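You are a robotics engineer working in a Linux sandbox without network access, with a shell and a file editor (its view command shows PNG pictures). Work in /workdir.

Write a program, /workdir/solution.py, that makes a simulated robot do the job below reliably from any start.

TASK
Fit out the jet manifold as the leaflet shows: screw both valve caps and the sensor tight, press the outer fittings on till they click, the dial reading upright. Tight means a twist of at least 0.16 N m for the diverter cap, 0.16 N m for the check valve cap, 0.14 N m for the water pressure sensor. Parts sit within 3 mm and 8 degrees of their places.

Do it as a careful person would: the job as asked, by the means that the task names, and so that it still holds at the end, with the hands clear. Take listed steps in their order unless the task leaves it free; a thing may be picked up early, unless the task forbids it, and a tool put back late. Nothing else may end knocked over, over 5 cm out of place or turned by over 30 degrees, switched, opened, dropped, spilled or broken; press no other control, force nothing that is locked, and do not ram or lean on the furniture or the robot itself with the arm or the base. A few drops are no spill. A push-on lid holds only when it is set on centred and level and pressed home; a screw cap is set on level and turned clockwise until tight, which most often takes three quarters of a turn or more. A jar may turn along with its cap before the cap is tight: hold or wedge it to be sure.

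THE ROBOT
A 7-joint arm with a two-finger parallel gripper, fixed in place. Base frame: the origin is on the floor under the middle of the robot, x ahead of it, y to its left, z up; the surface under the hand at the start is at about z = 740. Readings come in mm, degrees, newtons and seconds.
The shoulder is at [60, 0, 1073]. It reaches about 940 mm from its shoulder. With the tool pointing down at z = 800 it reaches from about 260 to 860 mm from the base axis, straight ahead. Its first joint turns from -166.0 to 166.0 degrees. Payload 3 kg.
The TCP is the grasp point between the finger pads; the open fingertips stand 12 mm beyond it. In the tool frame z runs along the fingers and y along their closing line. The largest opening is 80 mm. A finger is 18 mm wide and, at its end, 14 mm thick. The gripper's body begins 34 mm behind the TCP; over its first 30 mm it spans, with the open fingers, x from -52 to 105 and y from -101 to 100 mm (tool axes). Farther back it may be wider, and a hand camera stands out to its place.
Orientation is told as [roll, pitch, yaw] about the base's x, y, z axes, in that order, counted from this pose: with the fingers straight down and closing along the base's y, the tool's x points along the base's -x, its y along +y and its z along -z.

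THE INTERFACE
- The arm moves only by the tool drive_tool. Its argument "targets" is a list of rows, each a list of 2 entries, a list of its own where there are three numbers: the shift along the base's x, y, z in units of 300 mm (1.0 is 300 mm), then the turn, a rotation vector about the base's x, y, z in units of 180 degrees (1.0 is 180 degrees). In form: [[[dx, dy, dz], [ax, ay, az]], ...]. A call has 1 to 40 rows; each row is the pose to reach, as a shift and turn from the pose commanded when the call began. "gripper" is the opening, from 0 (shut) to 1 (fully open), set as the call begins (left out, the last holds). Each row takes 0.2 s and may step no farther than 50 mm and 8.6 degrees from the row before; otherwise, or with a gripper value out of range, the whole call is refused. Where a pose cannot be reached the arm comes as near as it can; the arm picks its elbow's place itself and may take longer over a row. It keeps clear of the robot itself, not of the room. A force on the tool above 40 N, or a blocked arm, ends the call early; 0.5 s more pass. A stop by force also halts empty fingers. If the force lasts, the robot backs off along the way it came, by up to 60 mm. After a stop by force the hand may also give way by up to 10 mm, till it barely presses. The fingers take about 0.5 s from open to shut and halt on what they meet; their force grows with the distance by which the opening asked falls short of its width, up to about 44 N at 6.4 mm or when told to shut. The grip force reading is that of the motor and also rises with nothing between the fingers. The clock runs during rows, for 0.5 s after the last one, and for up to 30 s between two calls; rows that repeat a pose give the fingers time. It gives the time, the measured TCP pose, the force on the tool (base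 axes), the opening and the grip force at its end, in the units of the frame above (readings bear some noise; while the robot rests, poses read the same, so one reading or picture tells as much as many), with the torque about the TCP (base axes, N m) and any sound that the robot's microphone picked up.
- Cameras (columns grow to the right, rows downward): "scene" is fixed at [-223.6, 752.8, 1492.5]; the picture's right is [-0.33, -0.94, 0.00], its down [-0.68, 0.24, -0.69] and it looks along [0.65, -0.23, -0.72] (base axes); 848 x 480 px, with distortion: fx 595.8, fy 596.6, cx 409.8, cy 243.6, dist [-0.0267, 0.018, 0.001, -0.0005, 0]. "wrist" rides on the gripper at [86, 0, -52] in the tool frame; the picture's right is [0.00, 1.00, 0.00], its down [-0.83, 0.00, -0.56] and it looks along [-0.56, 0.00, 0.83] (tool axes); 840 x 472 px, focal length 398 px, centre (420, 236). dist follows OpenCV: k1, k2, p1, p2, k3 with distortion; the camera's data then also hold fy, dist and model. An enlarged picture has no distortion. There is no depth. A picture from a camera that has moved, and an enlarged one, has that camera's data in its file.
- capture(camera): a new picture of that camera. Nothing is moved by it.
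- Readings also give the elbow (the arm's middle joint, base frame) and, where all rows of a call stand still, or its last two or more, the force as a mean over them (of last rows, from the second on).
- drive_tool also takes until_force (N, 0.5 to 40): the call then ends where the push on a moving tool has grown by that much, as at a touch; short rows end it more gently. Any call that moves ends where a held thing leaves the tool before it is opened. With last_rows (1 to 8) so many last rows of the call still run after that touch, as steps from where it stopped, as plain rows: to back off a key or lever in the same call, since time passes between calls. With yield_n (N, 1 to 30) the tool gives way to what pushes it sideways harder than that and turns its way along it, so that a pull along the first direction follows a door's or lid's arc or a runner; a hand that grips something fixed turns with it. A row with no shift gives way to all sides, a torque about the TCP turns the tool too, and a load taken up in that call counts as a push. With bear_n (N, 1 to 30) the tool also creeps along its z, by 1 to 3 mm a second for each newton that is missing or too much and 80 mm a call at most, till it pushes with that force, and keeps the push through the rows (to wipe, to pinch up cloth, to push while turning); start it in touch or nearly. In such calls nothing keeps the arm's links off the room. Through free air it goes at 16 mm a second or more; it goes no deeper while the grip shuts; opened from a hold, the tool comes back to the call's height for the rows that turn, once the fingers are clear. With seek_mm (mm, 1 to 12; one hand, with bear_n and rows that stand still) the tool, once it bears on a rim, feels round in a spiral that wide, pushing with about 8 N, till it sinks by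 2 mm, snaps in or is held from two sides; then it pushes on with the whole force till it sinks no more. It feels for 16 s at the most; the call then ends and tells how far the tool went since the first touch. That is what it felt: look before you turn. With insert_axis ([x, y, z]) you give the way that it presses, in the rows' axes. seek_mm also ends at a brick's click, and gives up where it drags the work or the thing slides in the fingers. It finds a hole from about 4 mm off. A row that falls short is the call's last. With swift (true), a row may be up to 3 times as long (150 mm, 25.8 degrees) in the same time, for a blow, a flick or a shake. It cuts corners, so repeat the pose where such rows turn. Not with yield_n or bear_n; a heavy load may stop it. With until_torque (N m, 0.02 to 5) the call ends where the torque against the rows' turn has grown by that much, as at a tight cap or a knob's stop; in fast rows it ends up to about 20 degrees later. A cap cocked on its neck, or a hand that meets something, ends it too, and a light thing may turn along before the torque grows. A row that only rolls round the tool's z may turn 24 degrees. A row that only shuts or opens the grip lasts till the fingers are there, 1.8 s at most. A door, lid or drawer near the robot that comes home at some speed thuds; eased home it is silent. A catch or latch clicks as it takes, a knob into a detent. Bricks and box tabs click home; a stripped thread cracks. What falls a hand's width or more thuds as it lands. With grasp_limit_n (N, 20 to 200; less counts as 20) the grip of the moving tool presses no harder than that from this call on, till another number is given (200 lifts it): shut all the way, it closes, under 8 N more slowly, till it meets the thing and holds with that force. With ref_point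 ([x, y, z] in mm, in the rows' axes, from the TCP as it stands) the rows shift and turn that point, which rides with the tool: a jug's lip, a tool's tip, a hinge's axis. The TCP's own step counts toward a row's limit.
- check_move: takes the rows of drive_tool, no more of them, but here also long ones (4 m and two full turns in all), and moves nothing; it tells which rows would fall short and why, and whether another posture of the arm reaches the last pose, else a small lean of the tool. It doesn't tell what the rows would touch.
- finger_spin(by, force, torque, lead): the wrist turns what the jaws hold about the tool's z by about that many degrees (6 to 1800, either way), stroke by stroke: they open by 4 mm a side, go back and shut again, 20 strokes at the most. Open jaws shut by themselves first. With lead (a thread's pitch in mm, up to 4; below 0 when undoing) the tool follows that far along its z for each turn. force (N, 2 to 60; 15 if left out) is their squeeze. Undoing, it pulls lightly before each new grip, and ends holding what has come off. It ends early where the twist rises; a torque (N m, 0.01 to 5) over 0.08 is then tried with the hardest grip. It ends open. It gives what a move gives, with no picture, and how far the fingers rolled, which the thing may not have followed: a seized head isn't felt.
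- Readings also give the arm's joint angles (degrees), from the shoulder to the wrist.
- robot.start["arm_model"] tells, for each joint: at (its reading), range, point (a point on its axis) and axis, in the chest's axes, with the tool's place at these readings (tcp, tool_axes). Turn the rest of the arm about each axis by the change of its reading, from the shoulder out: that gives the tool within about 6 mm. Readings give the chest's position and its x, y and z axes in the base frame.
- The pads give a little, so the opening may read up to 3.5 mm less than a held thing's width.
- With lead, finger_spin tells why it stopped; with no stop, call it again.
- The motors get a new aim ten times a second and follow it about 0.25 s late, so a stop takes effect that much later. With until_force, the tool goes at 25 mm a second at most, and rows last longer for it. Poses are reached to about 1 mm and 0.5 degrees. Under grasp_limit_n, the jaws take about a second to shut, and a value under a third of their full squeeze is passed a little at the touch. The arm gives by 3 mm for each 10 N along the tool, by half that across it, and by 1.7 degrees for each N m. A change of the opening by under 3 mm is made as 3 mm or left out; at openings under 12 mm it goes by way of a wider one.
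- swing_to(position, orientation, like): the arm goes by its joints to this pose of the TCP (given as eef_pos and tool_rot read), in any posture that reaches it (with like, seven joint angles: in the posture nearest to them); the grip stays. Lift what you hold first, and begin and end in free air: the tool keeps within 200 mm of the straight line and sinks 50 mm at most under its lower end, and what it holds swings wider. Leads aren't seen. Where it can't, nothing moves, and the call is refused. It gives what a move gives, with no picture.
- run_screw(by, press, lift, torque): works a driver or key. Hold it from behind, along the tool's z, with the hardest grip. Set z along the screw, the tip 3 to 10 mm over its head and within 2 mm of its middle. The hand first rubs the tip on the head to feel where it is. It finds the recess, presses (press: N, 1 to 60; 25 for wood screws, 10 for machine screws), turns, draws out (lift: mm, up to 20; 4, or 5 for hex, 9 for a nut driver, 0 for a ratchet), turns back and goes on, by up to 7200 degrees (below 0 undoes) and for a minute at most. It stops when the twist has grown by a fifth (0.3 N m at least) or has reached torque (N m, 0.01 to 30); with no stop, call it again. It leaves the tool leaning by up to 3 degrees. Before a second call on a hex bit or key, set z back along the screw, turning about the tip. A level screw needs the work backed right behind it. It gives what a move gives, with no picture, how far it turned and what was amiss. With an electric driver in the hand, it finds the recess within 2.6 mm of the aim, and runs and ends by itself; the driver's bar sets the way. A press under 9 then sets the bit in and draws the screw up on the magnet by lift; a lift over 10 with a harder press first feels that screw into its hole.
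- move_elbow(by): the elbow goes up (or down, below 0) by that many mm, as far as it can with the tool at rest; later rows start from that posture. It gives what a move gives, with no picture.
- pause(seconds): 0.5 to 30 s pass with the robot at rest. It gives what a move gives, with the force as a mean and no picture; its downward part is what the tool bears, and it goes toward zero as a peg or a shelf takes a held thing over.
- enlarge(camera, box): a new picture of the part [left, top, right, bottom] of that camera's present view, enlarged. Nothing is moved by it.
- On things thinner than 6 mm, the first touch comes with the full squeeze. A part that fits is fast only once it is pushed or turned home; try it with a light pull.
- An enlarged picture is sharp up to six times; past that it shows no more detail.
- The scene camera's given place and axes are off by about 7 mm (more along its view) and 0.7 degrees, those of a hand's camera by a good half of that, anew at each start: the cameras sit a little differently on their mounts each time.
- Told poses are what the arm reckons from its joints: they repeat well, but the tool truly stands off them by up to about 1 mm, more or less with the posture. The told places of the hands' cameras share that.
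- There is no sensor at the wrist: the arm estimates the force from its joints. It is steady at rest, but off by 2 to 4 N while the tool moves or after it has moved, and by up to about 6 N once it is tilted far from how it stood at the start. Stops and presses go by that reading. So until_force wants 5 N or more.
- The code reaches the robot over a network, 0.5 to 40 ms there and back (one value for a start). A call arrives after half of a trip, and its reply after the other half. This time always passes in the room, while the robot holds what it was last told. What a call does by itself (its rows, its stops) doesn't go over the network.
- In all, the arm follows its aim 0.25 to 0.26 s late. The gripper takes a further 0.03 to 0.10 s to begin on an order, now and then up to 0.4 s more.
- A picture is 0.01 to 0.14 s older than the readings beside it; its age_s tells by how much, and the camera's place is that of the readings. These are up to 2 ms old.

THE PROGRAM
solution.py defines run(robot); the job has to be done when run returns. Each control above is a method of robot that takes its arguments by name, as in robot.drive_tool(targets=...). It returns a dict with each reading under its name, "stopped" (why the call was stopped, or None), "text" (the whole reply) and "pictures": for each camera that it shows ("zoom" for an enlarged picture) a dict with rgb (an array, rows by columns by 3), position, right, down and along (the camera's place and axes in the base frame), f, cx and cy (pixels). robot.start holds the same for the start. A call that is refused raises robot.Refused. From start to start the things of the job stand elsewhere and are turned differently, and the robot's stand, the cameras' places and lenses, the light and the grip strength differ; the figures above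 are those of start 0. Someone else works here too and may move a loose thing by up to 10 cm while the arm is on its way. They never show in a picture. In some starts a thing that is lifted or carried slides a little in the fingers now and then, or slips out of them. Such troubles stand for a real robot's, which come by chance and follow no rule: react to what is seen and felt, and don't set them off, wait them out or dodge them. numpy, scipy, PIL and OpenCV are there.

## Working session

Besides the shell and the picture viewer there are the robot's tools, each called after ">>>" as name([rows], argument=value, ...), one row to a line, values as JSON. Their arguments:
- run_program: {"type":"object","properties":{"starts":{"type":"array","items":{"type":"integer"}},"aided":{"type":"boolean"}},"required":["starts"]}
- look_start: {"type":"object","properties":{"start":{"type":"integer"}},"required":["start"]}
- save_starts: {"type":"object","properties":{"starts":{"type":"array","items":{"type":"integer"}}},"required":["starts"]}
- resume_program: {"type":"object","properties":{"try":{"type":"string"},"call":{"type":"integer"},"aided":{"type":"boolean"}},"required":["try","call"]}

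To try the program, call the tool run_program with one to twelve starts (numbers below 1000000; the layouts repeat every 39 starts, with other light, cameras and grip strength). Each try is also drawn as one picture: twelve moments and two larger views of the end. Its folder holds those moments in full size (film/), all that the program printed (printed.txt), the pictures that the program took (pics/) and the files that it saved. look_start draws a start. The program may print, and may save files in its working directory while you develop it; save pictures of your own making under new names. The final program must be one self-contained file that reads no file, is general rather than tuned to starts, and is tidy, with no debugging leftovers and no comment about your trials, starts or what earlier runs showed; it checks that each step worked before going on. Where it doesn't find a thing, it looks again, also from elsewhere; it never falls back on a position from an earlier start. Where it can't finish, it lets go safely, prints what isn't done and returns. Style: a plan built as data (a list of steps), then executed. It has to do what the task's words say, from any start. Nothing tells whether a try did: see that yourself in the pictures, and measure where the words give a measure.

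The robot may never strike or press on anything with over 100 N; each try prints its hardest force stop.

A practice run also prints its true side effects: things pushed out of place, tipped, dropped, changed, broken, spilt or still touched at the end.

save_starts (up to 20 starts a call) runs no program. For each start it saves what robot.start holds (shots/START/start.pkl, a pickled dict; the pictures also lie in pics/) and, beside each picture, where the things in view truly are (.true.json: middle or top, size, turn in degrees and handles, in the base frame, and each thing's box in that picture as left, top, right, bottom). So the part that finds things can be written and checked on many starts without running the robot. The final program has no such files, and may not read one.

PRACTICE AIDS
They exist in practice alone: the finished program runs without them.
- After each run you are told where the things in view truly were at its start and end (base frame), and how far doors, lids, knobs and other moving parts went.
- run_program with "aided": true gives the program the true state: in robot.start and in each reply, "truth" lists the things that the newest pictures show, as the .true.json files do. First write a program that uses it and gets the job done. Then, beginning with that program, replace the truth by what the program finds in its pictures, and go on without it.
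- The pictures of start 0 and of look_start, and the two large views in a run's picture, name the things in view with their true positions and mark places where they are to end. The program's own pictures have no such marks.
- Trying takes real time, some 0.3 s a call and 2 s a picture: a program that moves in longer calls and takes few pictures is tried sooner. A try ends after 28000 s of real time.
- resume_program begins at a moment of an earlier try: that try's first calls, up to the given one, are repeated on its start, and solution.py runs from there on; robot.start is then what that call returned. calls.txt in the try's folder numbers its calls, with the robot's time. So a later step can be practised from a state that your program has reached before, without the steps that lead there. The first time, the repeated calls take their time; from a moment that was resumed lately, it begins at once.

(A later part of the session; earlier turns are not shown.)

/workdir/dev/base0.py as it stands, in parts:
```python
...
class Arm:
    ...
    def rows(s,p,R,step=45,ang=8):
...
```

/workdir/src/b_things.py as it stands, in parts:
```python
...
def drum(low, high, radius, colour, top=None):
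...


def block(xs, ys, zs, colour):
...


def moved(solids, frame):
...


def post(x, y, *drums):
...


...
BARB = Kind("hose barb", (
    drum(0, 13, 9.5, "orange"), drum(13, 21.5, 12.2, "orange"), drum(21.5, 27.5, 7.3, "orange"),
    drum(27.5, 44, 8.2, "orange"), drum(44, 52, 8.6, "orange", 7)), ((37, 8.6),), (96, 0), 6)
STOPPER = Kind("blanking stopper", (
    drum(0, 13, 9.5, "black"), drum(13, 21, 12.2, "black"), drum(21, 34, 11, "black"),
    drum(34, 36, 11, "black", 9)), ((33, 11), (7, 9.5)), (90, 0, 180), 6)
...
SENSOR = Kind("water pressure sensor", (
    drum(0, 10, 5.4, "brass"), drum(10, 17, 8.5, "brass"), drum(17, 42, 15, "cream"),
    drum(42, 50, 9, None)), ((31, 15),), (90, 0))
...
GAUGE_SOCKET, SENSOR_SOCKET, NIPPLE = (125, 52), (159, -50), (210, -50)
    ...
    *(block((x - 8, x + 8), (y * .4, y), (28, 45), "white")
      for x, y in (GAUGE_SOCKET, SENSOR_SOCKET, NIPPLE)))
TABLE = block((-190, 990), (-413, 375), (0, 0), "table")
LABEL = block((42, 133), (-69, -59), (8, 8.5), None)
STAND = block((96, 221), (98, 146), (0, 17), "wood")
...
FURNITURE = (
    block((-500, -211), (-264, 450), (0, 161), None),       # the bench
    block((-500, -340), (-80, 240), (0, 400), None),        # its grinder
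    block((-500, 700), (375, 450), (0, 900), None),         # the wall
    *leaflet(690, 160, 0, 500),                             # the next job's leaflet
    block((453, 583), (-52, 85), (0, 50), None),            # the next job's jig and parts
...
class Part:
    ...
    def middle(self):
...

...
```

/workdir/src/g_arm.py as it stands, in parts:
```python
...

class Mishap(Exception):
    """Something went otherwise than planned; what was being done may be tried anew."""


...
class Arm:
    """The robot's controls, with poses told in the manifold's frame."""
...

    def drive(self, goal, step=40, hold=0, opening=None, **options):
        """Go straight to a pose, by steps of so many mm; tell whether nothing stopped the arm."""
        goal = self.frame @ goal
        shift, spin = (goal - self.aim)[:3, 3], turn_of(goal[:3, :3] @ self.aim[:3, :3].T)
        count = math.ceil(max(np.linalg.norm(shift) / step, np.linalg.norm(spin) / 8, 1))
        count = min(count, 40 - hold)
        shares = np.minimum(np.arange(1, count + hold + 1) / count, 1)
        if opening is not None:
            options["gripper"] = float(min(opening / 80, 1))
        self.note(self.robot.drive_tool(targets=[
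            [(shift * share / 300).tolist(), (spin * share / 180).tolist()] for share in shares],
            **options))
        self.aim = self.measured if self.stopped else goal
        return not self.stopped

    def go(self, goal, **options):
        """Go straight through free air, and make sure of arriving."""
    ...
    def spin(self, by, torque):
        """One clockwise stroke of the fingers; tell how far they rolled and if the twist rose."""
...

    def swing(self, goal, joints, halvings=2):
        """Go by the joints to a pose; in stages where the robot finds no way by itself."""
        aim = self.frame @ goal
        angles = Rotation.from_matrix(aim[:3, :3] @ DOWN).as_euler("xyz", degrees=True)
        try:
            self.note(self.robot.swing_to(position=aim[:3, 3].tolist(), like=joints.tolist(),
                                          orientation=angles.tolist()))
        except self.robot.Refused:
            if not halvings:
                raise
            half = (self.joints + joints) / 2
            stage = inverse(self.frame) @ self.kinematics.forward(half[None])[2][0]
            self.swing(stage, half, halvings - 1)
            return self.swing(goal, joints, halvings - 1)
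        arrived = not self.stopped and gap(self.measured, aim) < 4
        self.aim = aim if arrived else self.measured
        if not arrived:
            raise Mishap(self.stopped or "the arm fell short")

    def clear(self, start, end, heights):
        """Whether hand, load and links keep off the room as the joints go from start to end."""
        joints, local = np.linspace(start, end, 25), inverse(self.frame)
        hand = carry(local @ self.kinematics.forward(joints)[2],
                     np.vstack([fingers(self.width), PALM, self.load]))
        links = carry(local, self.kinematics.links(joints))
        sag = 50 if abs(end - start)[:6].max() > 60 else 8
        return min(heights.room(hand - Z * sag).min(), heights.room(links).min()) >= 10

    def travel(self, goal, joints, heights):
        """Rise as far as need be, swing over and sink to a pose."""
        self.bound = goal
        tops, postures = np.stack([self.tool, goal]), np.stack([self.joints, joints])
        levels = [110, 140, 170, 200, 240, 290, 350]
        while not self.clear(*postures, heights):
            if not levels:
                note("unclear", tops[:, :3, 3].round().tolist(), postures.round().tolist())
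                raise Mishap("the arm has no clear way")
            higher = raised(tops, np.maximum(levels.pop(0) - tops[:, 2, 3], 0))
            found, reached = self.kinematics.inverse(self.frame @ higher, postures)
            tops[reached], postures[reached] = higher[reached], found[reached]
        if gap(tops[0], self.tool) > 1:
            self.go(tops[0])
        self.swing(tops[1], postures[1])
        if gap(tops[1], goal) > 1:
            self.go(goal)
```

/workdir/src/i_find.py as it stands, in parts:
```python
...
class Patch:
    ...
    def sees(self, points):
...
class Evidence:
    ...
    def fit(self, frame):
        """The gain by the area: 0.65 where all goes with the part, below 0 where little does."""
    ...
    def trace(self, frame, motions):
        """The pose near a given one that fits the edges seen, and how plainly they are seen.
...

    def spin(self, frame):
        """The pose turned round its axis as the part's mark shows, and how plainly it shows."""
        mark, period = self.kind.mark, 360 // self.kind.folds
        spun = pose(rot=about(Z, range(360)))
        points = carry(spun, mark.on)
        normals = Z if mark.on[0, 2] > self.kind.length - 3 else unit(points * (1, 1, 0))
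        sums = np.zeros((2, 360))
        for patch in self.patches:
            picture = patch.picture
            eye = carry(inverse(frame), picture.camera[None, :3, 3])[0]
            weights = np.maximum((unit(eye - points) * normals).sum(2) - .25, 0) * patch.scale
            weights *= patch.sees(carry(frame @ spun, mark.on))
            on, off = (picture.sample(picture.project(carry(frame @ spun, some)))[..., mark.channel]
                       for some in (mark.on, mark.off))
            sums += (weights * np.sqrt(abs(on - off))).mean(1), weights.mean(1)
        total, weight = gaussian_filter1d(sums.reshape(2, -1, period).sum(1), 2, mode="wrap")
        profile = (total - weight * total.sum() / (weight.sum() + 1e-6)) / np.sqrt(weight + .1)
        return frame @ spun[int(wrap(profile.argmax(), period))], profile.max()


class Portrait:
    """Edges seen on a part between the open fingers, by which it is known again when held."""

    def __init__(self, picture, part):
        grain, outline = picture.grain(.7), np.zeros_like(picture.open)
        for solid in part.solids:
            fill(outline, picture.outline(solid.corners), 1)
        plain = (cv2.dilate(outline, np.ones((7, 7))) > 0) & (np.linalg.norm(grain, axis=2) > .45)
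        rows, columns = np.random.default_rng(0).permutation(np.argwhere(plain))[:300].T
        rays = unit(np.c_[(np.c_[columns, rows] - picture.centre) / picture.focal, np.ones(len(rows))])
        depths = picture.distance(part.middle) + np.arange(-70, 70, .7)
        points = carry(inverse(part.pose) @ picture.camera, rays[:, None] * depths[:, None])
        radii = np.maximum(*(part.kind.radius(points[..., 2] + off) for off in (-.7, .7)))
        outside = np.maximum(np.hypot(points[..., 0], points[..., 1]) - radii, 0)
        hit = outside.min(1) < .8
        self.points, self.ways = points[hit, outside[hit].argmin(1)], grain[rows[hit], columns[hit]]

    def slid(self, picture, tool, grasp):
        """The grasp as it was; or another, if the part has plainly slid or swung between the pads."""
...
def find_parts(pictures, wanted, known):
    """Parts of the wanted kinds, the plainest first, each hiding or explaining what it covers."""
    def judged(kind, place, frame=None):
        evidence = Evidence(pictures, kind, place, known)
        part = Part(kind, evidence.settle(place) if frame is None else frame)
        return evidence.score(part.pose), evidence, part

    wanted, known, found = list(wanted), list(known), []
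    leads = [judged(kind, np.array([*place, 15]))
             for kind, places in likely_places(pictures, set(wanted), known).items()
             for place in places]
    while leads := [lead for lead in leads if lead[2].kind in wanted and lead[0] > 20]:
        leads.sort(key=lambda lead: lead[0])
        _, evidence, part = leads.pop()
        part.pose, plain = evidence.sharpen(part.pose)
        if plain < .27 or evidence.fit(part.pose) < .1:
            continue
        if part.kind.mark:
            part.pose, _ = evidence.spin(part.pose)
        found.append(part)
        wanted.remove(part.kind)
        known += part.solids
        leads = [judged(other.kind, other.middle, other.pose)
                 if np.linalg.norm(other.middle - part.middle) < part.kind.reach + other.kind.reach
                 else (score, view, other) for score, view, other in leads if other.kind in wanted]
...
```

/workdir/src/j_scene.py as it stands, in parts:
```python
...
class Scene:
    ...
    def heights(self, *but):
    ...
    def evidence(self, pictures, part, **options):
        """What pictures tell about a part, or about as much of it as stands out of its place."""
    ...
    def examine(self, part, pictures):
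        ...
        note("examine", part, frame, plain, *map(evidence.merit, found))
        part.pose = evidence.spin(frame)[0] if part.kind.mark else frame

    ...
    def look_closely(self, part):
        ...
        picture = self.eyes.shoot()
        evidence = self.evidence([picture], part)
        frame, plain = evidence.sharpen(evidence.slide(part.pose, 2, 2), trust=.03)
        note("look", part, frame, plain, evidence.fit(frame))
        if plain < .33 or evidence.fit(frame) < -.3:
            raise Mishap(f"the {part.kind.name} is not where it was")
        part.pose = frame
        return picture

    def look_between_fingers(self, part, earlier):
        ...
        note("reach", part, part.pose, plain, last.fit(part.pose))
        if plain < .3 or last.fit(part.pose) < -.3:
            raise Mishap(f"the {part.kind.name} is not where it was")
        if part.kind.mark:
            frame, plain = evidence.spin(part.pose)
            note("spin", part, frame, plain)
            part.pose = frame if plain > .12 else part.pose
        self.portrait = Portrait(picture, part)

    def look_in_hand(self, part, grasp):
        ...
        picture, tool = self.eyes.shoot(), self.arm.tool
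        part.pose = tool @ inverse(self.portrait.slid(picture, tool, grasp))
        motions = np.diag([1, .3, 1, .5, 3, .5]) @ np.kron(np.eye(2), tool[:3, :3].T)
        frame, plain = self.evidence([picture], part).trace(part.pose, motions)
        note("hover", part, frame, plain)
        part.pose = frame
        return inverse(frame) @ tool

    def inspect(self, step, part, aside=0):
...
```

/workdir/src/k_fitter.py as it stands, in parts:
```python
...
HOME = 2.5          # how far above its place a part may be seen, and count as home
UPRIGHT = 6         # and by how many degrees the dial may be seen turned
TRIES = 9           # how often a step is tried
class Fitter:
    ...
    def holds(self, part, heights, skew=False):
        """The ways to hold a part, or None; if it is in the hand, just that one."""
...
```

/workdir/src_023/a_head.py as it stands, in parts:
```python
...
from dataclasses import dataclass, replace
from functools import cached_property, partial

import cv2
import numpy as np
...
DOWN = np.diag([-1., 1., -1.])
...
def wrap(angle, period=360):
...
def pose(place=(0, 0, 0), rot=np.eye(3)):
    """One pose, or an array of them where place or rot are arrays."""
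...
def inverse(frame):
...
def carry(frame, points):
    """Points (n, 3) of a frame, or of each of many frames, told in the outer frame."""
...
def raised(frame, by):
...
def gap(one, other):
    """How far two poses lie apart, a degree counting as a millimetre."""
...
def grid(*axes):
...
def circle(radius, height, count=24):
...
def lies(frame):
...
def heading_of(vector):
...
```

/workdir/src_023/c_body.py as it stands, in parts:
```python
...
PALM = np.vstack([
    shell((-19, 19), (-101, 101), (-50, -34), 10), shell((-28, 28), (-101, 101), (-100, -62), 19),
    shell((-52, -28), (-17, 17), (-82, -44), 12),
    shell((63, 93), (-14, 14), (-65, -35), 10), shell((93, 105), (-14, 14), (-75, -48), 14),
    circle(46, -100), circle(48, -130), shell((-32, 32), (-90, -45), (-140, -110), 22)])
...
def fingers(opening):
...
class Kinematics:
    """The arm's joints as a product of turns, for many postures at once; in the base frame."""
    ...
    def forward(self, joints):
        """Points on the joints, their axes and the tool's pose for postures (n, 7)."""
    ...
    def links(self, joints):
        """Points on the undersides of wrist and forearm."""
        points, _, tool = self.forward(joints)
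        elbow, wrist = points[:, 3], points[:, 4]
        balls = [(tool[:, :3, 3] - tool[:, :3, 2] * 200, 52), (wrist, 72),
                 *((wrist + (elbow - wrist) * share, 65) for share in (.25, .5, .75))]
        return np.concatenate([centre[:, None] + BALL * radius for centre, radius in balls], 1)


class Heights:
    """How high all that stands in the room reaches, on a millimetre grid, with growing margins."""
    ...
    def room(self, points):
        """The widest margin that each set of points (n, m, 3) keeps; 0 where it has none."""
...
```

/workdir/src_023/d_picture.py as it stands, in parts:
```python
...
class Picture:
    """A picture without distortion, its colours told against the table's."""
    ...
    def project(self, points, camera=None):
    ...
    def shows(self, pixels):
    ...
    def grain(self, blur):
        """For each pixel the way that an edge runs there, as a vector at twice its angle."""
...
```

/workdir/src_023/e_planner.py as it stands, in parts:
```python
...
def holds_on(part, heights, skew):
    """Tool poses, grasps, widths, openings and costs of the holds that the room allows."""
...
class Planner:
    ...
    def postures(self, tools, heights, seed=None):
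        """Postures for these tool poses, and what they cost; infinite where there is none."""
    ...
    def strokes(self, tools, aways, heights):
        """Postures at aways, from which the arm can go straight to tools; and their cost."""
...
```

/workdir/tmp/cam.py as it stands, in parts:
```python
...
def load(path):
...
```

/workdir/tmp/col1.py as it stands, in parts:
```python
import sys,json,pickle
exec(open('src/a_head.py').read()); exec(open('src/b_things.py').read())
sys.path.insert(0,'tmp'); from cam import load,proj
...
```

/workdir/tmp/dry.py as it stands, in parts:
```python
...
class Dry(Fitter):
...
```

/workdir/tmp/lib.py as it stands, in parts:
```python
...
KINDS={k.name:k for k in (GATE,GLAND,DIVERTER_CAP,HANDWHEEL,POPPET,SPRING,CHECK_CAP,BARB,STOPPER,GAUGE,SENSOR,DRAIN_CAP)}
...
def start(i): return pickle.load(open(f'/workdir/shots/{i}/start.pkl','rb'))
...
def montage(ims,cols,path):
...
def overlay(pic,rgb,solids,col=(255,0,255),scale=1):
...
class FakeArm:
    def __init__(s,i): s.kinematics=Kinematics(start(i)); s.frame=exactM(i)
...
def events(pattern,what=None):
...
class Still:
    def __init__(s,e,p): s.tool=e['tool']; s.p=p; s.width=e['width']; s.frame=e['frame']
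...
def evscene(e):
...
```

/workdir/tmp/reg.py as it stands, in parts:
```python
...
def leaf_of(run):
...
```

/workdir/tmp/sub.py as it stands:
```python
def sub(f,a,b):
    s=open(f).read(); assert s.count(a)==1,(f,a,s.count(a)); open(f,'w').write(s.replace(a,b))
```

View /workdir/tmp/o.png

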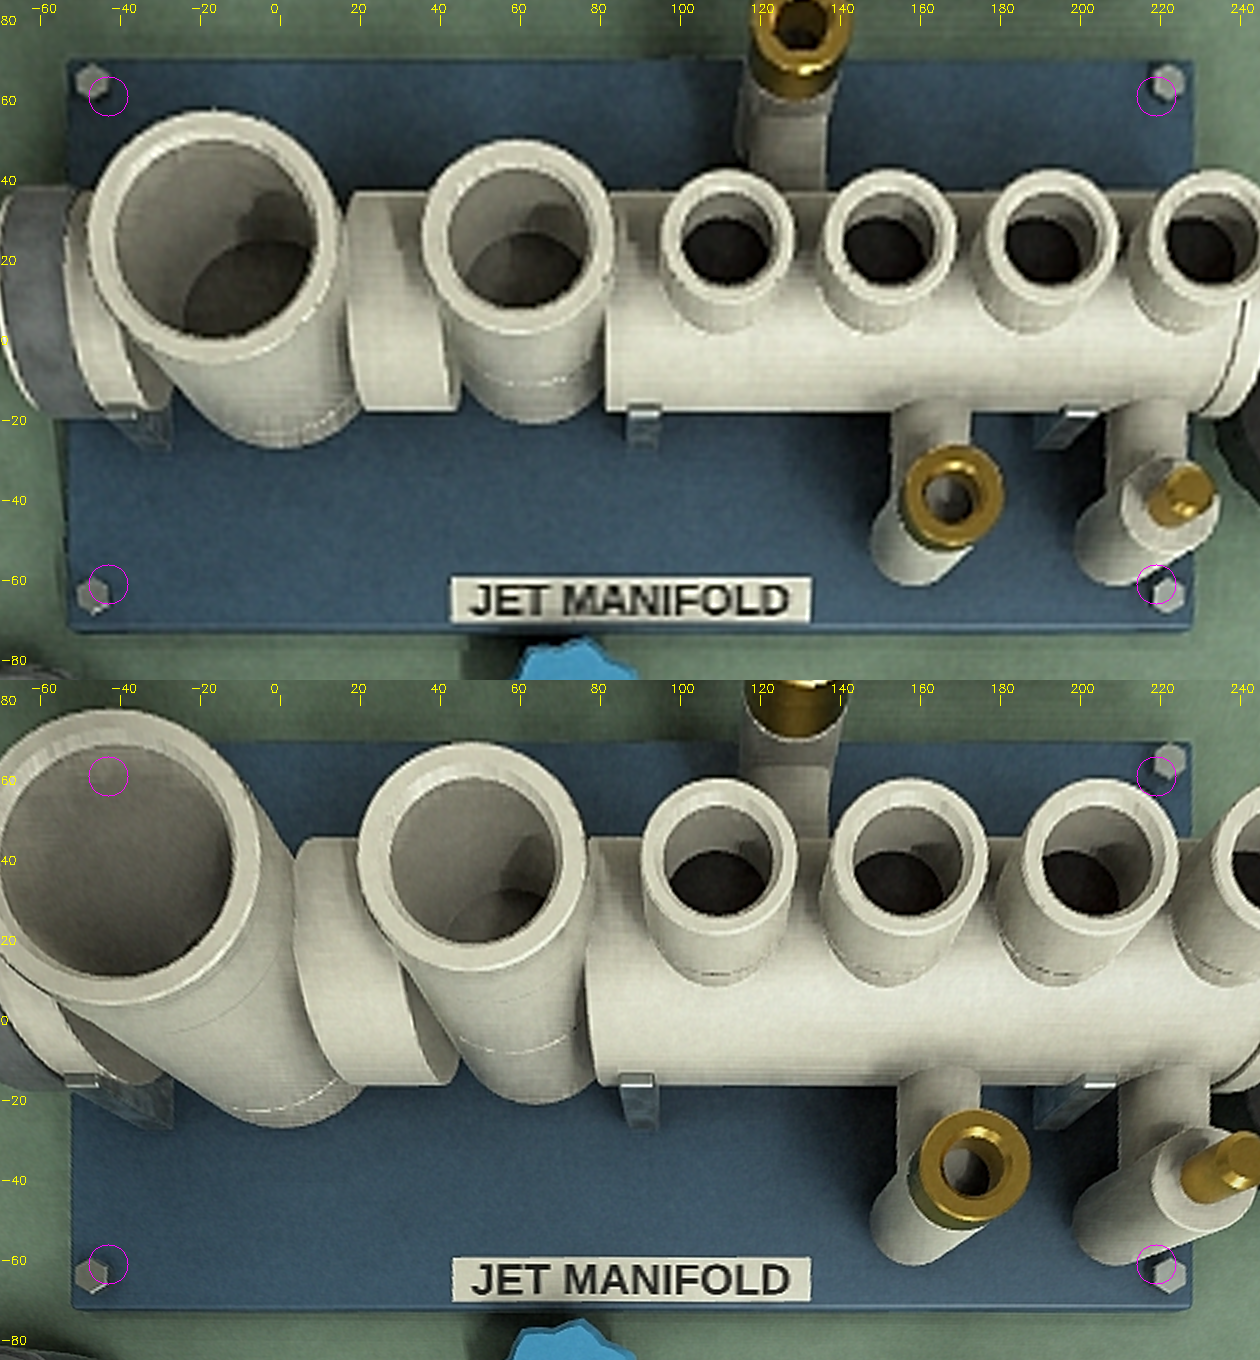

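```bash
cd /workdir; ls runs/024_start7/film; sed -n 200,210p runs/024_start7/calls.txt | tr '\n' ';'; cat > tmp/v18.py <<'EOF'
exec(open('/workdir/tmp/reg.py').read().split("if __name__")[0])
run='024_start7'; e=[e for e in events(run) if e['n']==204][0]
d=start(7)['pictures']['scene']; p=Picture(d,np.array([146.,178,164])); p.camera=inverse(e['frame'])@p.told
im=cv2.resize(d['rgb'],None,fx=1.6,fy=1.6); overlay(p,im,FURNITURE[:2],(255,0,255),1.6)
K=Kinematics(start(7)); J=np.array([[23,54,-11,85,-21,46,-68.]]); L=carry(inverse(e['frame']),K.links(J))[0]
for q in p.project(L): cv2.circle(im,tuple(np.int32(q*1.6)),1,(255,255,0),-1)
cv2.imwrite('/workdir/tmp/o.png',im[...,::-1])
EOF
python3 tmp/v18.py
```

```text
00_0s.png
01_38s.png
02_104s.png
03_159s.png
04_226s.png
05_314s.png
06_449s.png
07_627s.png
08_866s.png
09_1013s.png
10_1185s.png
11_1365s.png
200 407.8 s drive_tool;201 410.3 s swing_to;202 411.0 s drive_tool;203 412.0 s pause;204 412.0 s capture;205 413.0 s drive_tool;206 415.1 s drive_tool;207 416.1 s pause;208 416.8 s drive_tool;209 417.9 s drive_tool;210 420.1 s drive_tool;
```

View /workdir/tmp/o.png

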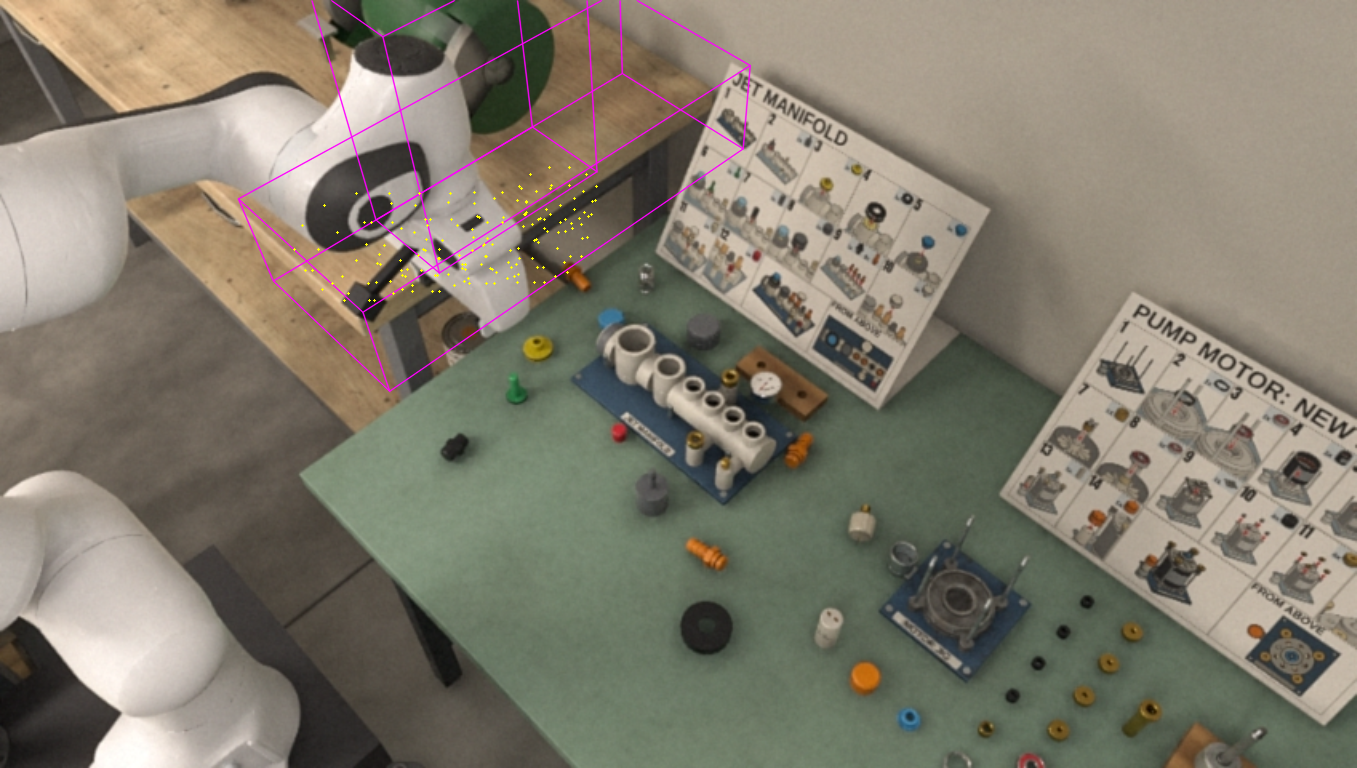

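```bash
cd /workdir; cat > tmp/v19.py <<'EOF'
exec(open('/workdir/tmp/lib.py').read())
ims=[]
for i in (7,0,9,13):
    st=start(i); d=st['pictures']['scene']; p=Picture(d,np.array([146.,178,164])); K=Kinematics(st); J=np.array([st['joint angles']])
    pts,ax,tool=K.forward(J); w=pts[0,4]; el=pts[0,3]; a=ax[0,5]; back=-ax[0,4]*np.sign(ax[0,4]@(w-el))
    if i==7: print(J,a.round(2),ax[0,4].round(2),pts[0].round())
    im=cv2.resize(d['rgb'],None,fx=2,fy=2)
    def ball(c,r,col): cv2.circle(im,tuple(np.int32(p.project(c)*2)),int(2*r*p.focal/((c-p.camera[:3,3])@p.camera[:3,2])),col,1,cv2.LINE_AA)
    ball(w,72,(255,255,0)); ball(tool[0,:3,3]-tool[0,:3,2]*200,52,(255,255,0))
    for s in (.25,.5,.75): ball(w+(el-w)*s,65,(255,255,0))
    for sg,col in ((1,(255,0,255)),(-1,(0,200,255))):
        for off,b,r in ((78,0,54),(80,70,46),(60,140,46)): ball(w+a*off*sg+back*b,r,col)
    c=np.int32(p.project(w)*2); im=cv2.copyMakeBorder(im,400,400,400,400,0); ims.append(im[c[1]+400-220:c[1]+400+230,c[0]+400-380:c[0]+400+240])
montage(ims,2,'/workdir/tmp/o.png')
EOF
python3 tmp/v19.py
```

```text
[[  2.8 -26.6   0.9 141.4   0.4  65.2   3.4]] [-0.06  1.   -0.  ] [ 0.91  0.05 -0.42] [[  60.    0. 1073.]
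 [  60.    0. 1073.]
 [ -82.   -7. 1356.]
 [  -8.   -2. 1392.]
 [ 375.   22. 1306.]
 [ 375.   22. 1306.]
 [ 462.   27. 1199.]]
```

View /workdir/tmp/o.png

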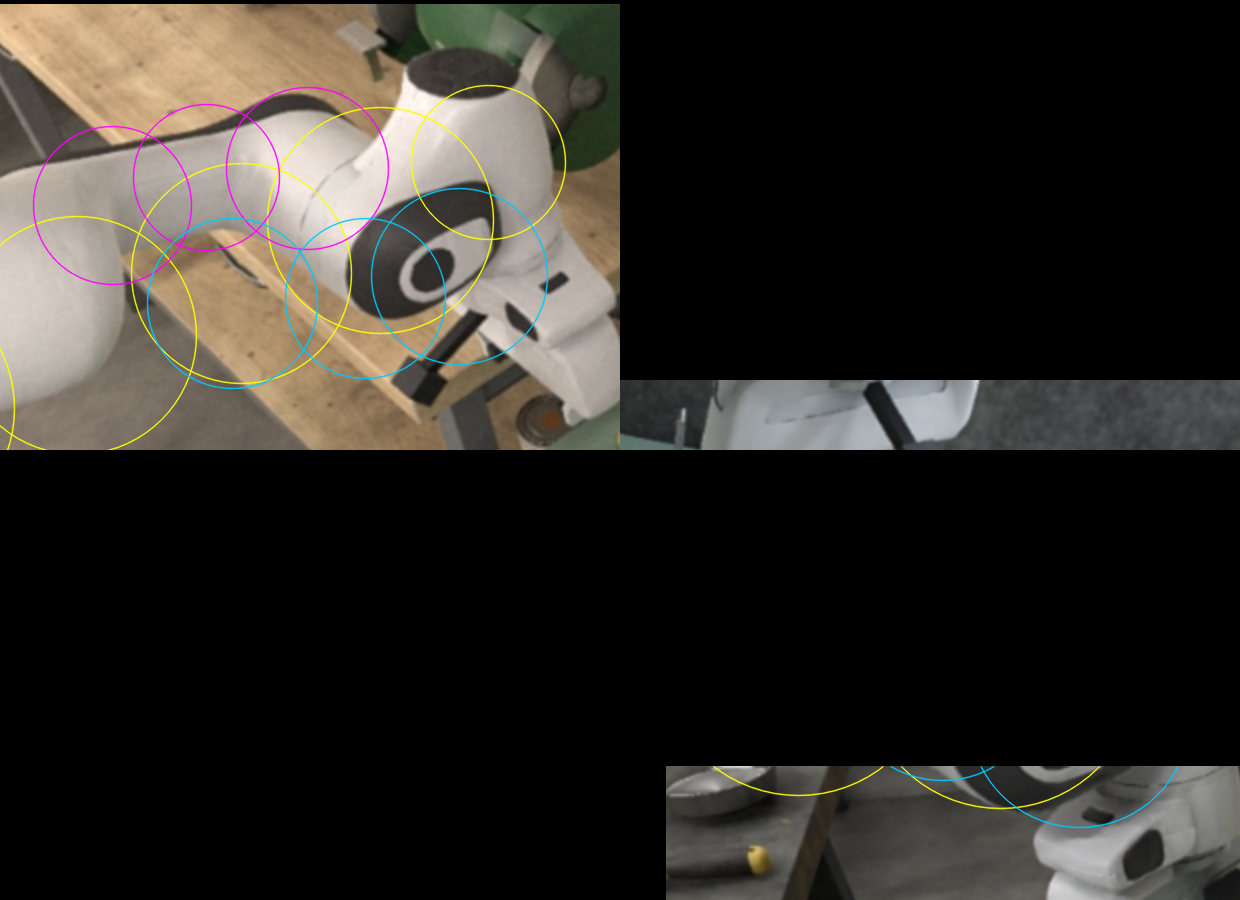

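```bash
cd /workdir; python3 - <<'EOF'
exec(open('tmp/sub.py').read())
sub('src/c_body.py','''        points, _, tool = self.forward(joints)
        elbow, wrist = points[:, 3], points[:, 4]
        balls = [(tool[:, :3, 3] - tool[:, :3, 2] * 200, 52), (wrist, 72),
                 *((wrist + (elbow - wrist) * share, 65) for share in (.25, .5, .75))]
''','''        points, axes, tool = self.forward(joints)
        elbow, wrist = points[:, 3], points[:, 4]
        balls = [(tool[:, :3, 3] - tool[:, :3, 2] * back, 52) for back in (200, 255)]
        balls += [(wrist - axes[:, 4] * back + axes[:, 5] * aside, radius) for back, aside, radius in (
            (0, 0, 68), (0, 85, 56), (70, 80, 48), (140, 55, 50), (215, 10, 65))]
        balls += [(wrist + (elbow - wrist) * .75, 70)]
''')
sub('src/b_things.py','''      for x, y in (GAUGE_SOCKET, SENSOR_SOCKET, NIPPLE)))
''','''      for x, y in (GAUGE_SOCKET, SENSOR_SOCKET, NIPPLE)),
    *(block((x - 4, x + 4), (-27, 27), (8, 42), None) for x in (-31, 91, 193)),     # clamps, bolts
    *(s for x, y in grid((-46.5, 222.5), (-64, 64)) for s in post(x, y, drum(8, 12, 4.5, None))))
''')
EOF
python3 tmp/v17.py | tail -1
cat > tmp/v20.py <<'EOF'
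exec(open('/workdir/tmp/reg.py').read().split("if __name__")[0])
run='024_start18'; e=[e for e in events(run) if e['n']==271][0]; print(e['tool'].round(2))
K=Kinematics(start(18)); local=inverse(e['frame']); H=Heights([STAND,*leaf_of(run),*(s for k,f in e['others'] for s in moved(KINDS[k].solids,f))]); print(local[:3,3])
tops=np.stack([raised(e['tool'],20)]); J,ok=K.inverse(e['frame']@tops)
for h in (0,110,140,170,200,240,290,350):
    hi=raised(tops,np.maximum(h-tops[:,2,3],0)); f,r=K.inverse(e['frame']@hi,J)
    if r[0]: tops,J=hi,f
    Q=np.linspace(J[0],[10,6,0,109,-6,62,57],25); hand=carry(local@K.forward(Q)[2],np.vstack([fingers(20),PALM])); links=carry(local,K.links(Q))
    print(h,r,f.round(),''.join('%x'%min(v,15) for v in np.int32(H.room(hand-Z*50))),''.join('%x'%min(v,15) for v in np.int32(H.room(links))))
EOF
python3 tmp/v20.py; grep -E "^2[67][0-9] " runs/024_start18/calls.txt | tr '\n' ';'
```

```text
[16.  6.  0.]
[[   0.81   -0.34   -0.47 -177.  ]
 [  -0.3    -0.94    0.17 -236.82]
 [  -0.5     0.     -0.87   37.31]
 [   0.      0.      0.      1.  ]]
[ 135.66666651 -665.49151727 -739.88770003]
0 [ True] [[  4.  30.  23. 149. -31. -21. -17.]] 000036afaa6fffaffffffffff fffffffffffffffffffffffff
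110 [ True] [[-15.  24.  41. 152. -33. -13. -15.]] 6aa36afffffffffffffffffff fffffffffffffffffffffffff
140 [ True] [[-30.  22.  58. 153. -29.  -7. -18.]] 6af66aaffffffffffffffffff fffffffffffffffffffffffff
170 [ True] [[-46.  21.  75. 154. -28.  -2. -19.]] aff666affffffffffffffffff fffffffffffffffffffffffff
200 [ True] [[-60.  24.  88. 153. -36.   5. -12.]] aff66aaffffffffffffffffff fffffffffffffffffffffffff
240 [ True] [[-69.  34.  98. 151. -49.  16.  -2.]] fffff6affffffffffffffffff fffffffffffffffffffffffff
290 [ True] [[-73.  47. 106. 148. -55.  31.   4.]] ffffff336ffffffffffffffff fffffffffffffffffffffffff
350 [ True] [[-73.  56. 113. 144. -55.  45.   5.]] fffffff30006fffffffffffff fffffffffffffffffffffffff
260 489.3 s drive_tool;261 492.1 s swing_to;262 493.1 s pause;263 493.1 s capture;264 496.9 s drive_tool;265 498.8 s swing_to;266 499.8 s pause;267 499.8 s capture;268 500.7 s drive_tool;269 502.8 s drive_tool;270 503.8 s pause;271 503.8 s capture;272 505.1 s drive_tool;273 506.2 s drive_tool;274 507.4 s pause;275 508.1 s drive_tool;276 509.4 s drive_tool;277 510.4 s pause;278 510.4 s capture;279 514.6 s drive_tool;
```

```bash
cd /workdir; python3 - <<'EOF'
exec(open('tmp/sub.py').read())
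s=open('src/g_arm.py').read(); a=s.index('    def clear(')
open('src/g_arm.py','w').write(s[:a]+'''    def clear(self, start, end, heights):
        """Whether hand, load and links keep off the room as the joints go from start to end."""
        joints, local = np.linspace(start, end, 25), inverse(self.frame)
        sags = 8 + 42 * (abs(end - start)[:6].max() > 60) * np.sin(np.linspace(0, np.pi, 25))
        hand = carry(raised(local @ self.kinematics.forward(joints)[2], -sags),
                     np.vstack([fingers(self.width), PALM, self.load]))
        links = carry(local, self.kinematics.links(joints))
        return min(heights.room(hand).min(), heights.room(links).min()) >= 10

    def perches(self, tool, joints):
        """A pose and ever higher ones above it that the arm reaches with ease; with postures."""
        tools = raised(tool, LEVELS[LEVELS > tool[2, 3] + 1] - tool[2, 3])
        found, reached = self.kinematics.inverse(self.frame @ np.vstack([[tool], tools]), joints)
        easy = reached & (abs(found[:, 2]) < max(abs(joints[2]), 40) + 10)
        return [(tool, joints), *zip(tools[easy[1:]], found[1:][easy[1:]])]

    def route(self, start, end, heights):
        """The lowest perches above two poses with a clear swing between them, or None."""
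        pairs = sorted(product(self.perches(*start), self.perches(*end)),
                       key=lambda pair: sum(tool[2, 3] ** 2 for tool, _ in pair))
        return next((pair for pair in pairs if self.clear(pair[0][1], pair[1][1], heights)), None)

    def travel(self, goal, joints, heights):
        """Rise as far as need be, swing over and sink to a pose; by way of HUB if need be."""
        self.bound = goal
        start, end = (self.tool, self.joints), (goal, joints)
        routes = [self.route(start, end, heights)]
        if None in routes:
            posture = self.kinematics.inverse(self.frame @ HUB[None])[0][0]
            posture[6] = (self.joints[6] + joints[6]) / 2
            hub = self.tool_at(posture), posture
            routes = [self.route(start, hub, heights), self.route(hub, end, heights)]
            note("hub", [r is not None for r in routes], self.tool[:3, 3].round(), goal[:3, 3].round(), self.joints.round(), joints.round())
        if None in routes:
            raise Mishap("the arm has no clear way")
        for (top, _), over in routes:
            if gap(top, self.tool) > 1:
                self.go(top)
            self.swing(*over)
        if gap(self.target, goal) > 1:
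            self.go(goal)
''')
sub('src/g_arm.py','''            stage = inverse(self.frame) @ self.kinematics.forward(half[None])[2][0]
            self.swing(stage, half, halvings - 1)''','''            self.swing(self.tool_at(half), half, halvings - 1)''')
sub('src/g_arm.py','''    def drive(self, goal''','''    def tool_at(self, joints):
        return inverse(self.frame) @ self.kinematics.forward(joints[None])[2][0]

    def drive(self, goal''')
sub('src/g_arm.py','''class Mishap(Exception):''','''LEVELS = np.array([110, 140, 170, 200, 240, 290, 350])      # heights that the hand may swing at
HUB = pose([90, -130, 260], DOWN)                           # a pose with free air all round


class Mishap(Exception):''')
sub('src/a_head.py','''from functools import cached_property, partial
''','''from functools import cached_property, partial
from itertools import product
''')
# hidden parts, marks in the hand
sub('src/i_find.py','''    def __init__(self, picture, part):
        grain, outline''','''    def __init__(self, patch, part):
        picture = patch.picture
        grain, outline''')
sub('src/i_find.py','''        self.points, self.ways = points[hit, outside[hit].argmin(1)], grain[rows[hit], columns[hit]]
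''','''        points = points[np.arange(len(rows)), outside.argmin(1)]
        if hit.any():
            hit &= patch.sees(carry(part.pose, points))
        self.points, self.ways = points[hit], grain[rows[hit], columns[hit]]
''')
sub('src/j_scene.py','''        if plain < .33 or evidence.fit(frame) < -.3:''','''        if evidence.patches and (plain < .33 or evidence.fit(frame) < -.3):''')
sub('src/j_scene.py','''        if plain < .3 or last.fit(part.pose) < -.3:
            raise Mishap(f"the {part.kind.name} is not where it was")
        if part.kind.mark:
            frame, plain = evidence.spin(part.pose)
            note("spin", part, frame, plain)
            part.pose = frame if plain > .12 else part.pose
        self.portrait = Portrait(picture, part)
''','''        if last.patches and (plain < .3 or last.fit(part.pose) < -.3):
            raise Mishap(f"the {part.kind.name} is not where it was")
        part.pose = evidence.spin(part.pose, least=.12)
        self.portrait = Portrait(last.patches[0], part) if last.patches else None
''')
sub('src/j_scene.py','''        part.pose = tool @ inverse(self.portrait.slid(picture, tool, grasp))
''','''        part.pose = tool @ inverse(self.portrait.slid(picture, tool, grasp) if self.portrait else grasp)
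''')
sub('src/j_scene.py','''        frame, plain = self.evidence([picture], part).trace(part.pose, motions)
        note("hover", part, frame, plain)
        part.pose = frame
        return inverse(frame) @ tool
''','''        evidence = self.evidence([picture], part)
        frame, plain = evidence.trace(part.pose, motions)
        note("hover", part, frame, plain)
        part.pose = evidence.spin(frame, least=.2)
        return inverse(part.pose) @ tool
''')
sub('src/j_scene.py','''            part.pose, _ = evidence.spin(part.pose)
''','''            part.pose = evidence.spin(part.pose)
''')
sub('src/j_scene.py','''        part.pose = evidence.spin(frame)[0] if part.kind.mark else frame''','''        part.pose = evidence.spin(frame)''')
sub('src/i_find.py','''        if part.kind.mark:
            part.pose, _ = evidence.spin(part.pose)
''','''        part.pose = evidence.spin(part.pose)
''')
sub('src/i_find.py','''    def spin(self, frame):
        """The pose turned round its axis as the part's mark shows, and how plainly it shows."""
''','''    def spin(self, frame, least=0):
        """The pose turned round its axis as the part's mark shows, if that shows plainly enough."""
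        if not self.kind.mark:
            return frame
''')
sub('src/i_find.py','''        return frame @ spun[int(wrap(profile.argmax(), period))], profile.max()''','''        note("spin", self.kind.name, least, wrap(profile.argmax(), period), profile.max())
        return frame @ spun[int(wrap(profile.argmax(), period))] if profile.max() > least else frame''')
EOF
cat > tmp/v21.py <<'EOF'
exec(open('/workdir/tmp/lib.py').read())
last=[]
def note(w,*a):
    if w=='spin': last[:]=a
out={}
for e in events('02[24]_start*',('hover',)):
    k=KINDS[e['kind']]
    if not k.mark or lies(e['after']): continue
    sc,part,p=evscene(e); part.pose=e['after']; sc.evidence([p],part).spin(part.pose)
    t=e['truth'][0]; err=wrap(t['yaw']-heading_of((e['frame']@e['after'])[:3,0]),360/k.folds)
    out.setdefault(k.name,[]).append(f'{err:.0f}>{wrap(err-last[2],360/k.folds):.0f}/{last[3]:.2f}')
for k,v in out.items(): print(k,*v)
EOF
python3 tmp/v21.py
```

```text
diverter gate 1>-1/0.12 0>20/0.01 3>1/0.15 -1>8/0.07 4>8/0.04 1>-1/0.20 -0>10/0.11 -2>3/0.04 -0>-2/0.06 -4>-3/0.12 1>-7/0.05 -2>9/0.06 -5>-5/0.10 -5>6/0.10 -2>-21/0.02 3>2/0.14 -4>-2/0.35 1>58/0.01 -0>7/0.04
valve handwheel 2>-17/0.02 0>2/0.08 1>-5/0.03 15>-16/0.03 0>-7/0.01 -0>13/0.01 -0>16/0.03 -2>-3/0.03 -0>-2/0.05 -0>1/0.16 -1>-1/0.07 -1>22/0.02 0>-8/0.02 0>-4/0.06 0>0/0.00 0>12/0.02 -2>-2/0.00 -2>-2/0.04
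pressure gauge 1>108/0.00 -1>1/0.35 -1>3/0.53 -0>3/0.37 2>-5/0.26 -0>4/0.44 -3>4/0.43 -3>3/0.31 -0>153/0.00 0>-2/0.10 2>6/0.39 -8>-1/0.46 -1>3/0.47 -0>4/0.33 -2>4/0.10 -1>-6/0.19 -2>2/0.38 2>2/0.28
```

```bash
cd /workdir; python3 - <<'EOF'
exec(open('tmp/sub.py').read())
sub('src/j_scene.py','''        evidence = self.evidence([picture], part)
        frame, plain = evidence.trace(part.pose, motions)
        note("hover", part, frame, plain)
        part.pose = evidence.spin(frame, least=.2)
        return inverse(part.pose) @ tool
''','''        frame, plain = self.evidence([picture], part).trace(part.pose, motions)
        note("hover", part, frame, plain)
        part.pose = frame
        return inverse(frame) @ tool
''')
sub('src/k_fitter.py','UPRIGHT = 6 ','UPRIGHT = 5 ')
sub('src/i_find.py','''        note("spin", self.kind.name, least, wrap(profile.argmax(), period), profile.max())
''','')
EOF
cat > tmp/v22.py <<'EOF'
exec(open('/workdir/tmp/reg.py').read().split("if __name__")[0])
# route test: between consecutive logged tool poses
def note(w,*a): print('   ',w,*a)
for run in sys.argv[1:]:
    i=int(run.split('start')[1]); E=list(events(run)); A=Arm.__new__(Arm); A.kinematics=Kinematics(start(i)); A.frame=E[0]['frame']; A.load=np.zeros((0,3)); t=time.time(); out=[]
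    for a,b in zip(E,E[1:]):
        if a['what']=='look' or gap(a['tool'],b['tool'])<30: continue
        H=Heights([STAND,*leaf_of(run),*(s for k,f in b['others'] for s in moved(KINDS[k].solids,f))]); A.width=b['width']
        T=np.stack([raised(a['tool'],20*(a['what']=='reach')),b['tool']]); J,ok=A.kinematics.inverse(A.frame@T)
        r=A.route((T[0],J[0]),(T[1],J[1]),H); out.append('NONE%d'%b['n'] if r is None else '%d/%d'%(r[0][0][2,3]-T[0,2,3],r[1][0][2,3]-T[1,2,3]))
    print(run,f'{(time.time()-t)/len(out):.2f}s',*out)
EOF
python3 tmp/v22.py 024_start18 024_start7
(python3 tmp/dry.py 7 18 19 25 35 17 > tmp/r1.txt 2>&1 &  python3 tmp/dry.py 1 12 13 21 38 9 > tmp/r2.txt 2>&1; wait); cat tmp/r1.txt tmp/r2.txt | sort -n | cut -c1-230
```

```text
024_start18 0.09s 0/0 61/0 0/0 0/0 0/31 0/0 0/0 73/0 0/0 0/0 67/0 0/0 0/0 73/0 0/0 73/3 0/0 0/0 NONE278 NONE305 0/0 NONE374 NONE386 0/0 NONE456 0/0 0/0 0/0 0/0 0/42 12/0 0/0 133/44 14/0 0/0 0/0 93/0 132/114 0/0 0/0 0/0 0/0 132/49 0/0 0/0 73/0 63/43 132/75 45/0 0/0 79/27 0/0 0/0 0/0 0/0 0/0 0/18 0/0 0/0 69/0 31/0 0/0 71/18 48/0 0/0 0/0 0/0 0/0 0/0 0/0 0/0
024_start7 0.08s 23/0 0/0 0/0 0/0 155/0 0/0 0/0 66/0 0/0 0/0 73/0 0/0 0/24 0/78 67/9 0/0 0/0 74/4 0/0 7/31 0/0 0/0 7/0 0/42 0/0 0/0 73/0 93/0 73/44 0/0 0/60 102/93 0/48 133/45 0/0 0/0 0/0 62/0 132/78 0/0 0/0 68/88 0/0 72/0 0/0 0/29 49/0 28/0 6/20 68/0 0/0 69/62 62/0 0/0 100/49 49/0 0/0 0/0 0/0 0/0 0/0 0/0 0/0
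1 72s [e barb 96>96 c16] | spring:9/h24 [e barb 96>96 c6] e barb:9/h60 e barb:9/h66 [topper 90>90 c4] [e barb 96>96 c11] [sensor 90>90 c9] sensor:8/h42
7 69s [e barb 96>96 c13] | [e barb 96>96 c6] e barb:11/h48 [e barb 96>96 c6] [topper 90>90 c4] [e barb 96>96 c9] [sensor 90>90 c8]
9 56s [topper 85>90 c10] | [e barb 96>96 c8] [e barb 96>96 c7] [sensor 90>90 c10]
12 72s [spring 0>0 c5] [e barb 96>96 c15] | [e barb 96>96 c6] e barb:11/h48 [e barb 96>96 c7] [e barb 96>96 c12]
13 88s [e barb 96>96 c17] | [e barb 96>96 c6] e barb:9/h45 [e barb 96>96 c6] [topper 90>90 c5] [e barb 96>96 c5] [sensor 90>90 c5]
17 75s [e barb 96>96 c18] [e barb 96>96 c19] | spring:8/h12 [e barb 96>96 c7] e barb:8/h51 [e barb 96>96 c6] e barb:10/h51 [e barb 96>96 c11] [sensor 90>90 c9]
18 69s [e barb 96>96 c12] | [spring 0>0 c12] [e barb 96>96 c7] [e barb 96>96 c6] e barb:10/h51 [topper 90>90 c7] e barb:9/h60 [sensor 90>90 c5]
19 10s [dwheel 0>0 c9] [r gate 0>0 c2] FAIL found no way to take the hose barb
21 57s [e barb 96>96 c23] [e barb 96>96 c13] | e barb:8/h60 [e barb 96>96 c9] [sensor 90>90 c5]
25 62s [e barb 91>96 c19] [e barb 96>13 c19] [topper 90>90 c18] | [e barb 96>96 c6]
35 76s [r gate 0>0 c2] [spring 0>0 c5] [e barb 97>96 c21] [topper 90>90 c15] | [e barb 96>96 c6] [e barb 96>96 c11] [ gauge 0>0 c2] [sensor 90>90 c5]
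38 62s [dwheel 0>0 c1] [spring 0>0 c5] [r gate 0>0 c2] [sensor 90>90 c16] | [e barb 96>96 c6] [in cap 0>0 c1] [ gauge 0>0 c0] FAIL found no way to take the hose barb
```

```bash
cd /workdir; cat > tmp/v23.py <<'EOF'
src=open('/workdir/tmp/dry.py').read().split('for i in map')[0]; exec(src)
for i in (19,38):
    f=Dry(i)
    for p in f.scene.parts:
        if p.kind in (BARB,SENSOR,STOPPER):
            H=Heights([STAND,*f.scene.leaflet]); a=f.holds(p,H); 
            if a is not None and a.cost.min()<8: continue
            tools,gr,w,op,cost=holds_on(p,H,True); j,c=f.planner.strokes(tools,tools@pose(-Z*70),H) if len(cost) else (None,np.zeros(0))
            j0,ok=f.planner.kinematics.inverse(f.arm.frame@tools); room=H.room(carry(inverse(f.arm.frame),f.planner.kinematics.links(j0)))
            print(i,p.kind.name,p.middle.round(),'heading',heading_of(p.pose[:3,2]).round(),'holds',len(cost),'reached',ok.sum(),'room',np.unique(room[ok],return_counts=True),'ok',np.isfinite(c).sum(),'robot',inverse(f.arm.frame)[:2,3].round())
EOF
python3 tmp/v23.py; python3 -c "
import pickle; l=pickle.load(open('/workdir/tmp/leaf.pkl','rb')); print(l.get(19),l.get(38))"; grep leaflet runs/023_start19/log.txt; grep -E "ahead|look|shut" runs/023_start19/log.txt | head -9 | cut -c1-140
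```

```text
19 hose barb [-141.  172.   11.] heading -26.0 holds 2 reached 2 room (array([0., 3.]), array([1, 1])) ok 0 robot [  87. -665.]
38 hose barb [-70.  13.  11.] heading 92.0 holds 3 reached 3 room (array([0.]), array([3])) ok 0 robot [  87. -715.]
38 water pressure sensor [143. -85.  15.] heading 145.0 holds 273 reached 226 room (array([16.]), array([226])) ok 178 robot [  87. -715.]
None [101.41666667 178.61904762   2.80952381]
33 41s p11 leaflet [154. 181.  -1.] 0.6789826
33 41s p11 ahead hose barb
37 75s p12 look e barb at(70.6 -102.3 11.9) h16 moved(-0.1 -0.2 -0.1)(0.0 0.5 0.4) err(-0.4 -1.0 0.4) tilt 96/97 0.68 0.51
42 80s p13 shut e barb at(70.7 -102.4 12.0) h16  err(0.2 -0.2 0.7) tilt 96/97 16.50 16.00
51 91s p14 ahead blanking stopper
55 108s p15 look topper at(-154.8 -75.4 12.2) h6 moved(0.1 -0.5 0.0)(-0.0 -0.1 0.2) err(2.1 -0.3 0.2) tilt 90/90 0.55 0.20
60 114s p16 shut topper at(-154.7 -75.4 12.2) h6  err(1.3 -1.5 0.3) tilt 90/91 29.50 24.00
76 138s p18 look r gate at(-90.5 41.8 21.7) h0 moved(0.1 -0.1 0.0)(0.0 0.0 0.0) err(2.1 -0.1 0.5) tilt 0/0 spin -6 0.51 0.42
81 144s p19 shut r gate at(-90.6 41.9 21.2) h0  err(2.1 0.0 -1.0) tilt 0/0 spin -5 9.90 10.00
99 170s p22 look  gland at(18.6 99.0 6.9) h0 moved(-0.8 1.1 0.0)(0.0 0.0 0.0) err(0.2 1.0 0.0) tilt 0/0 0.55 0.38
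```

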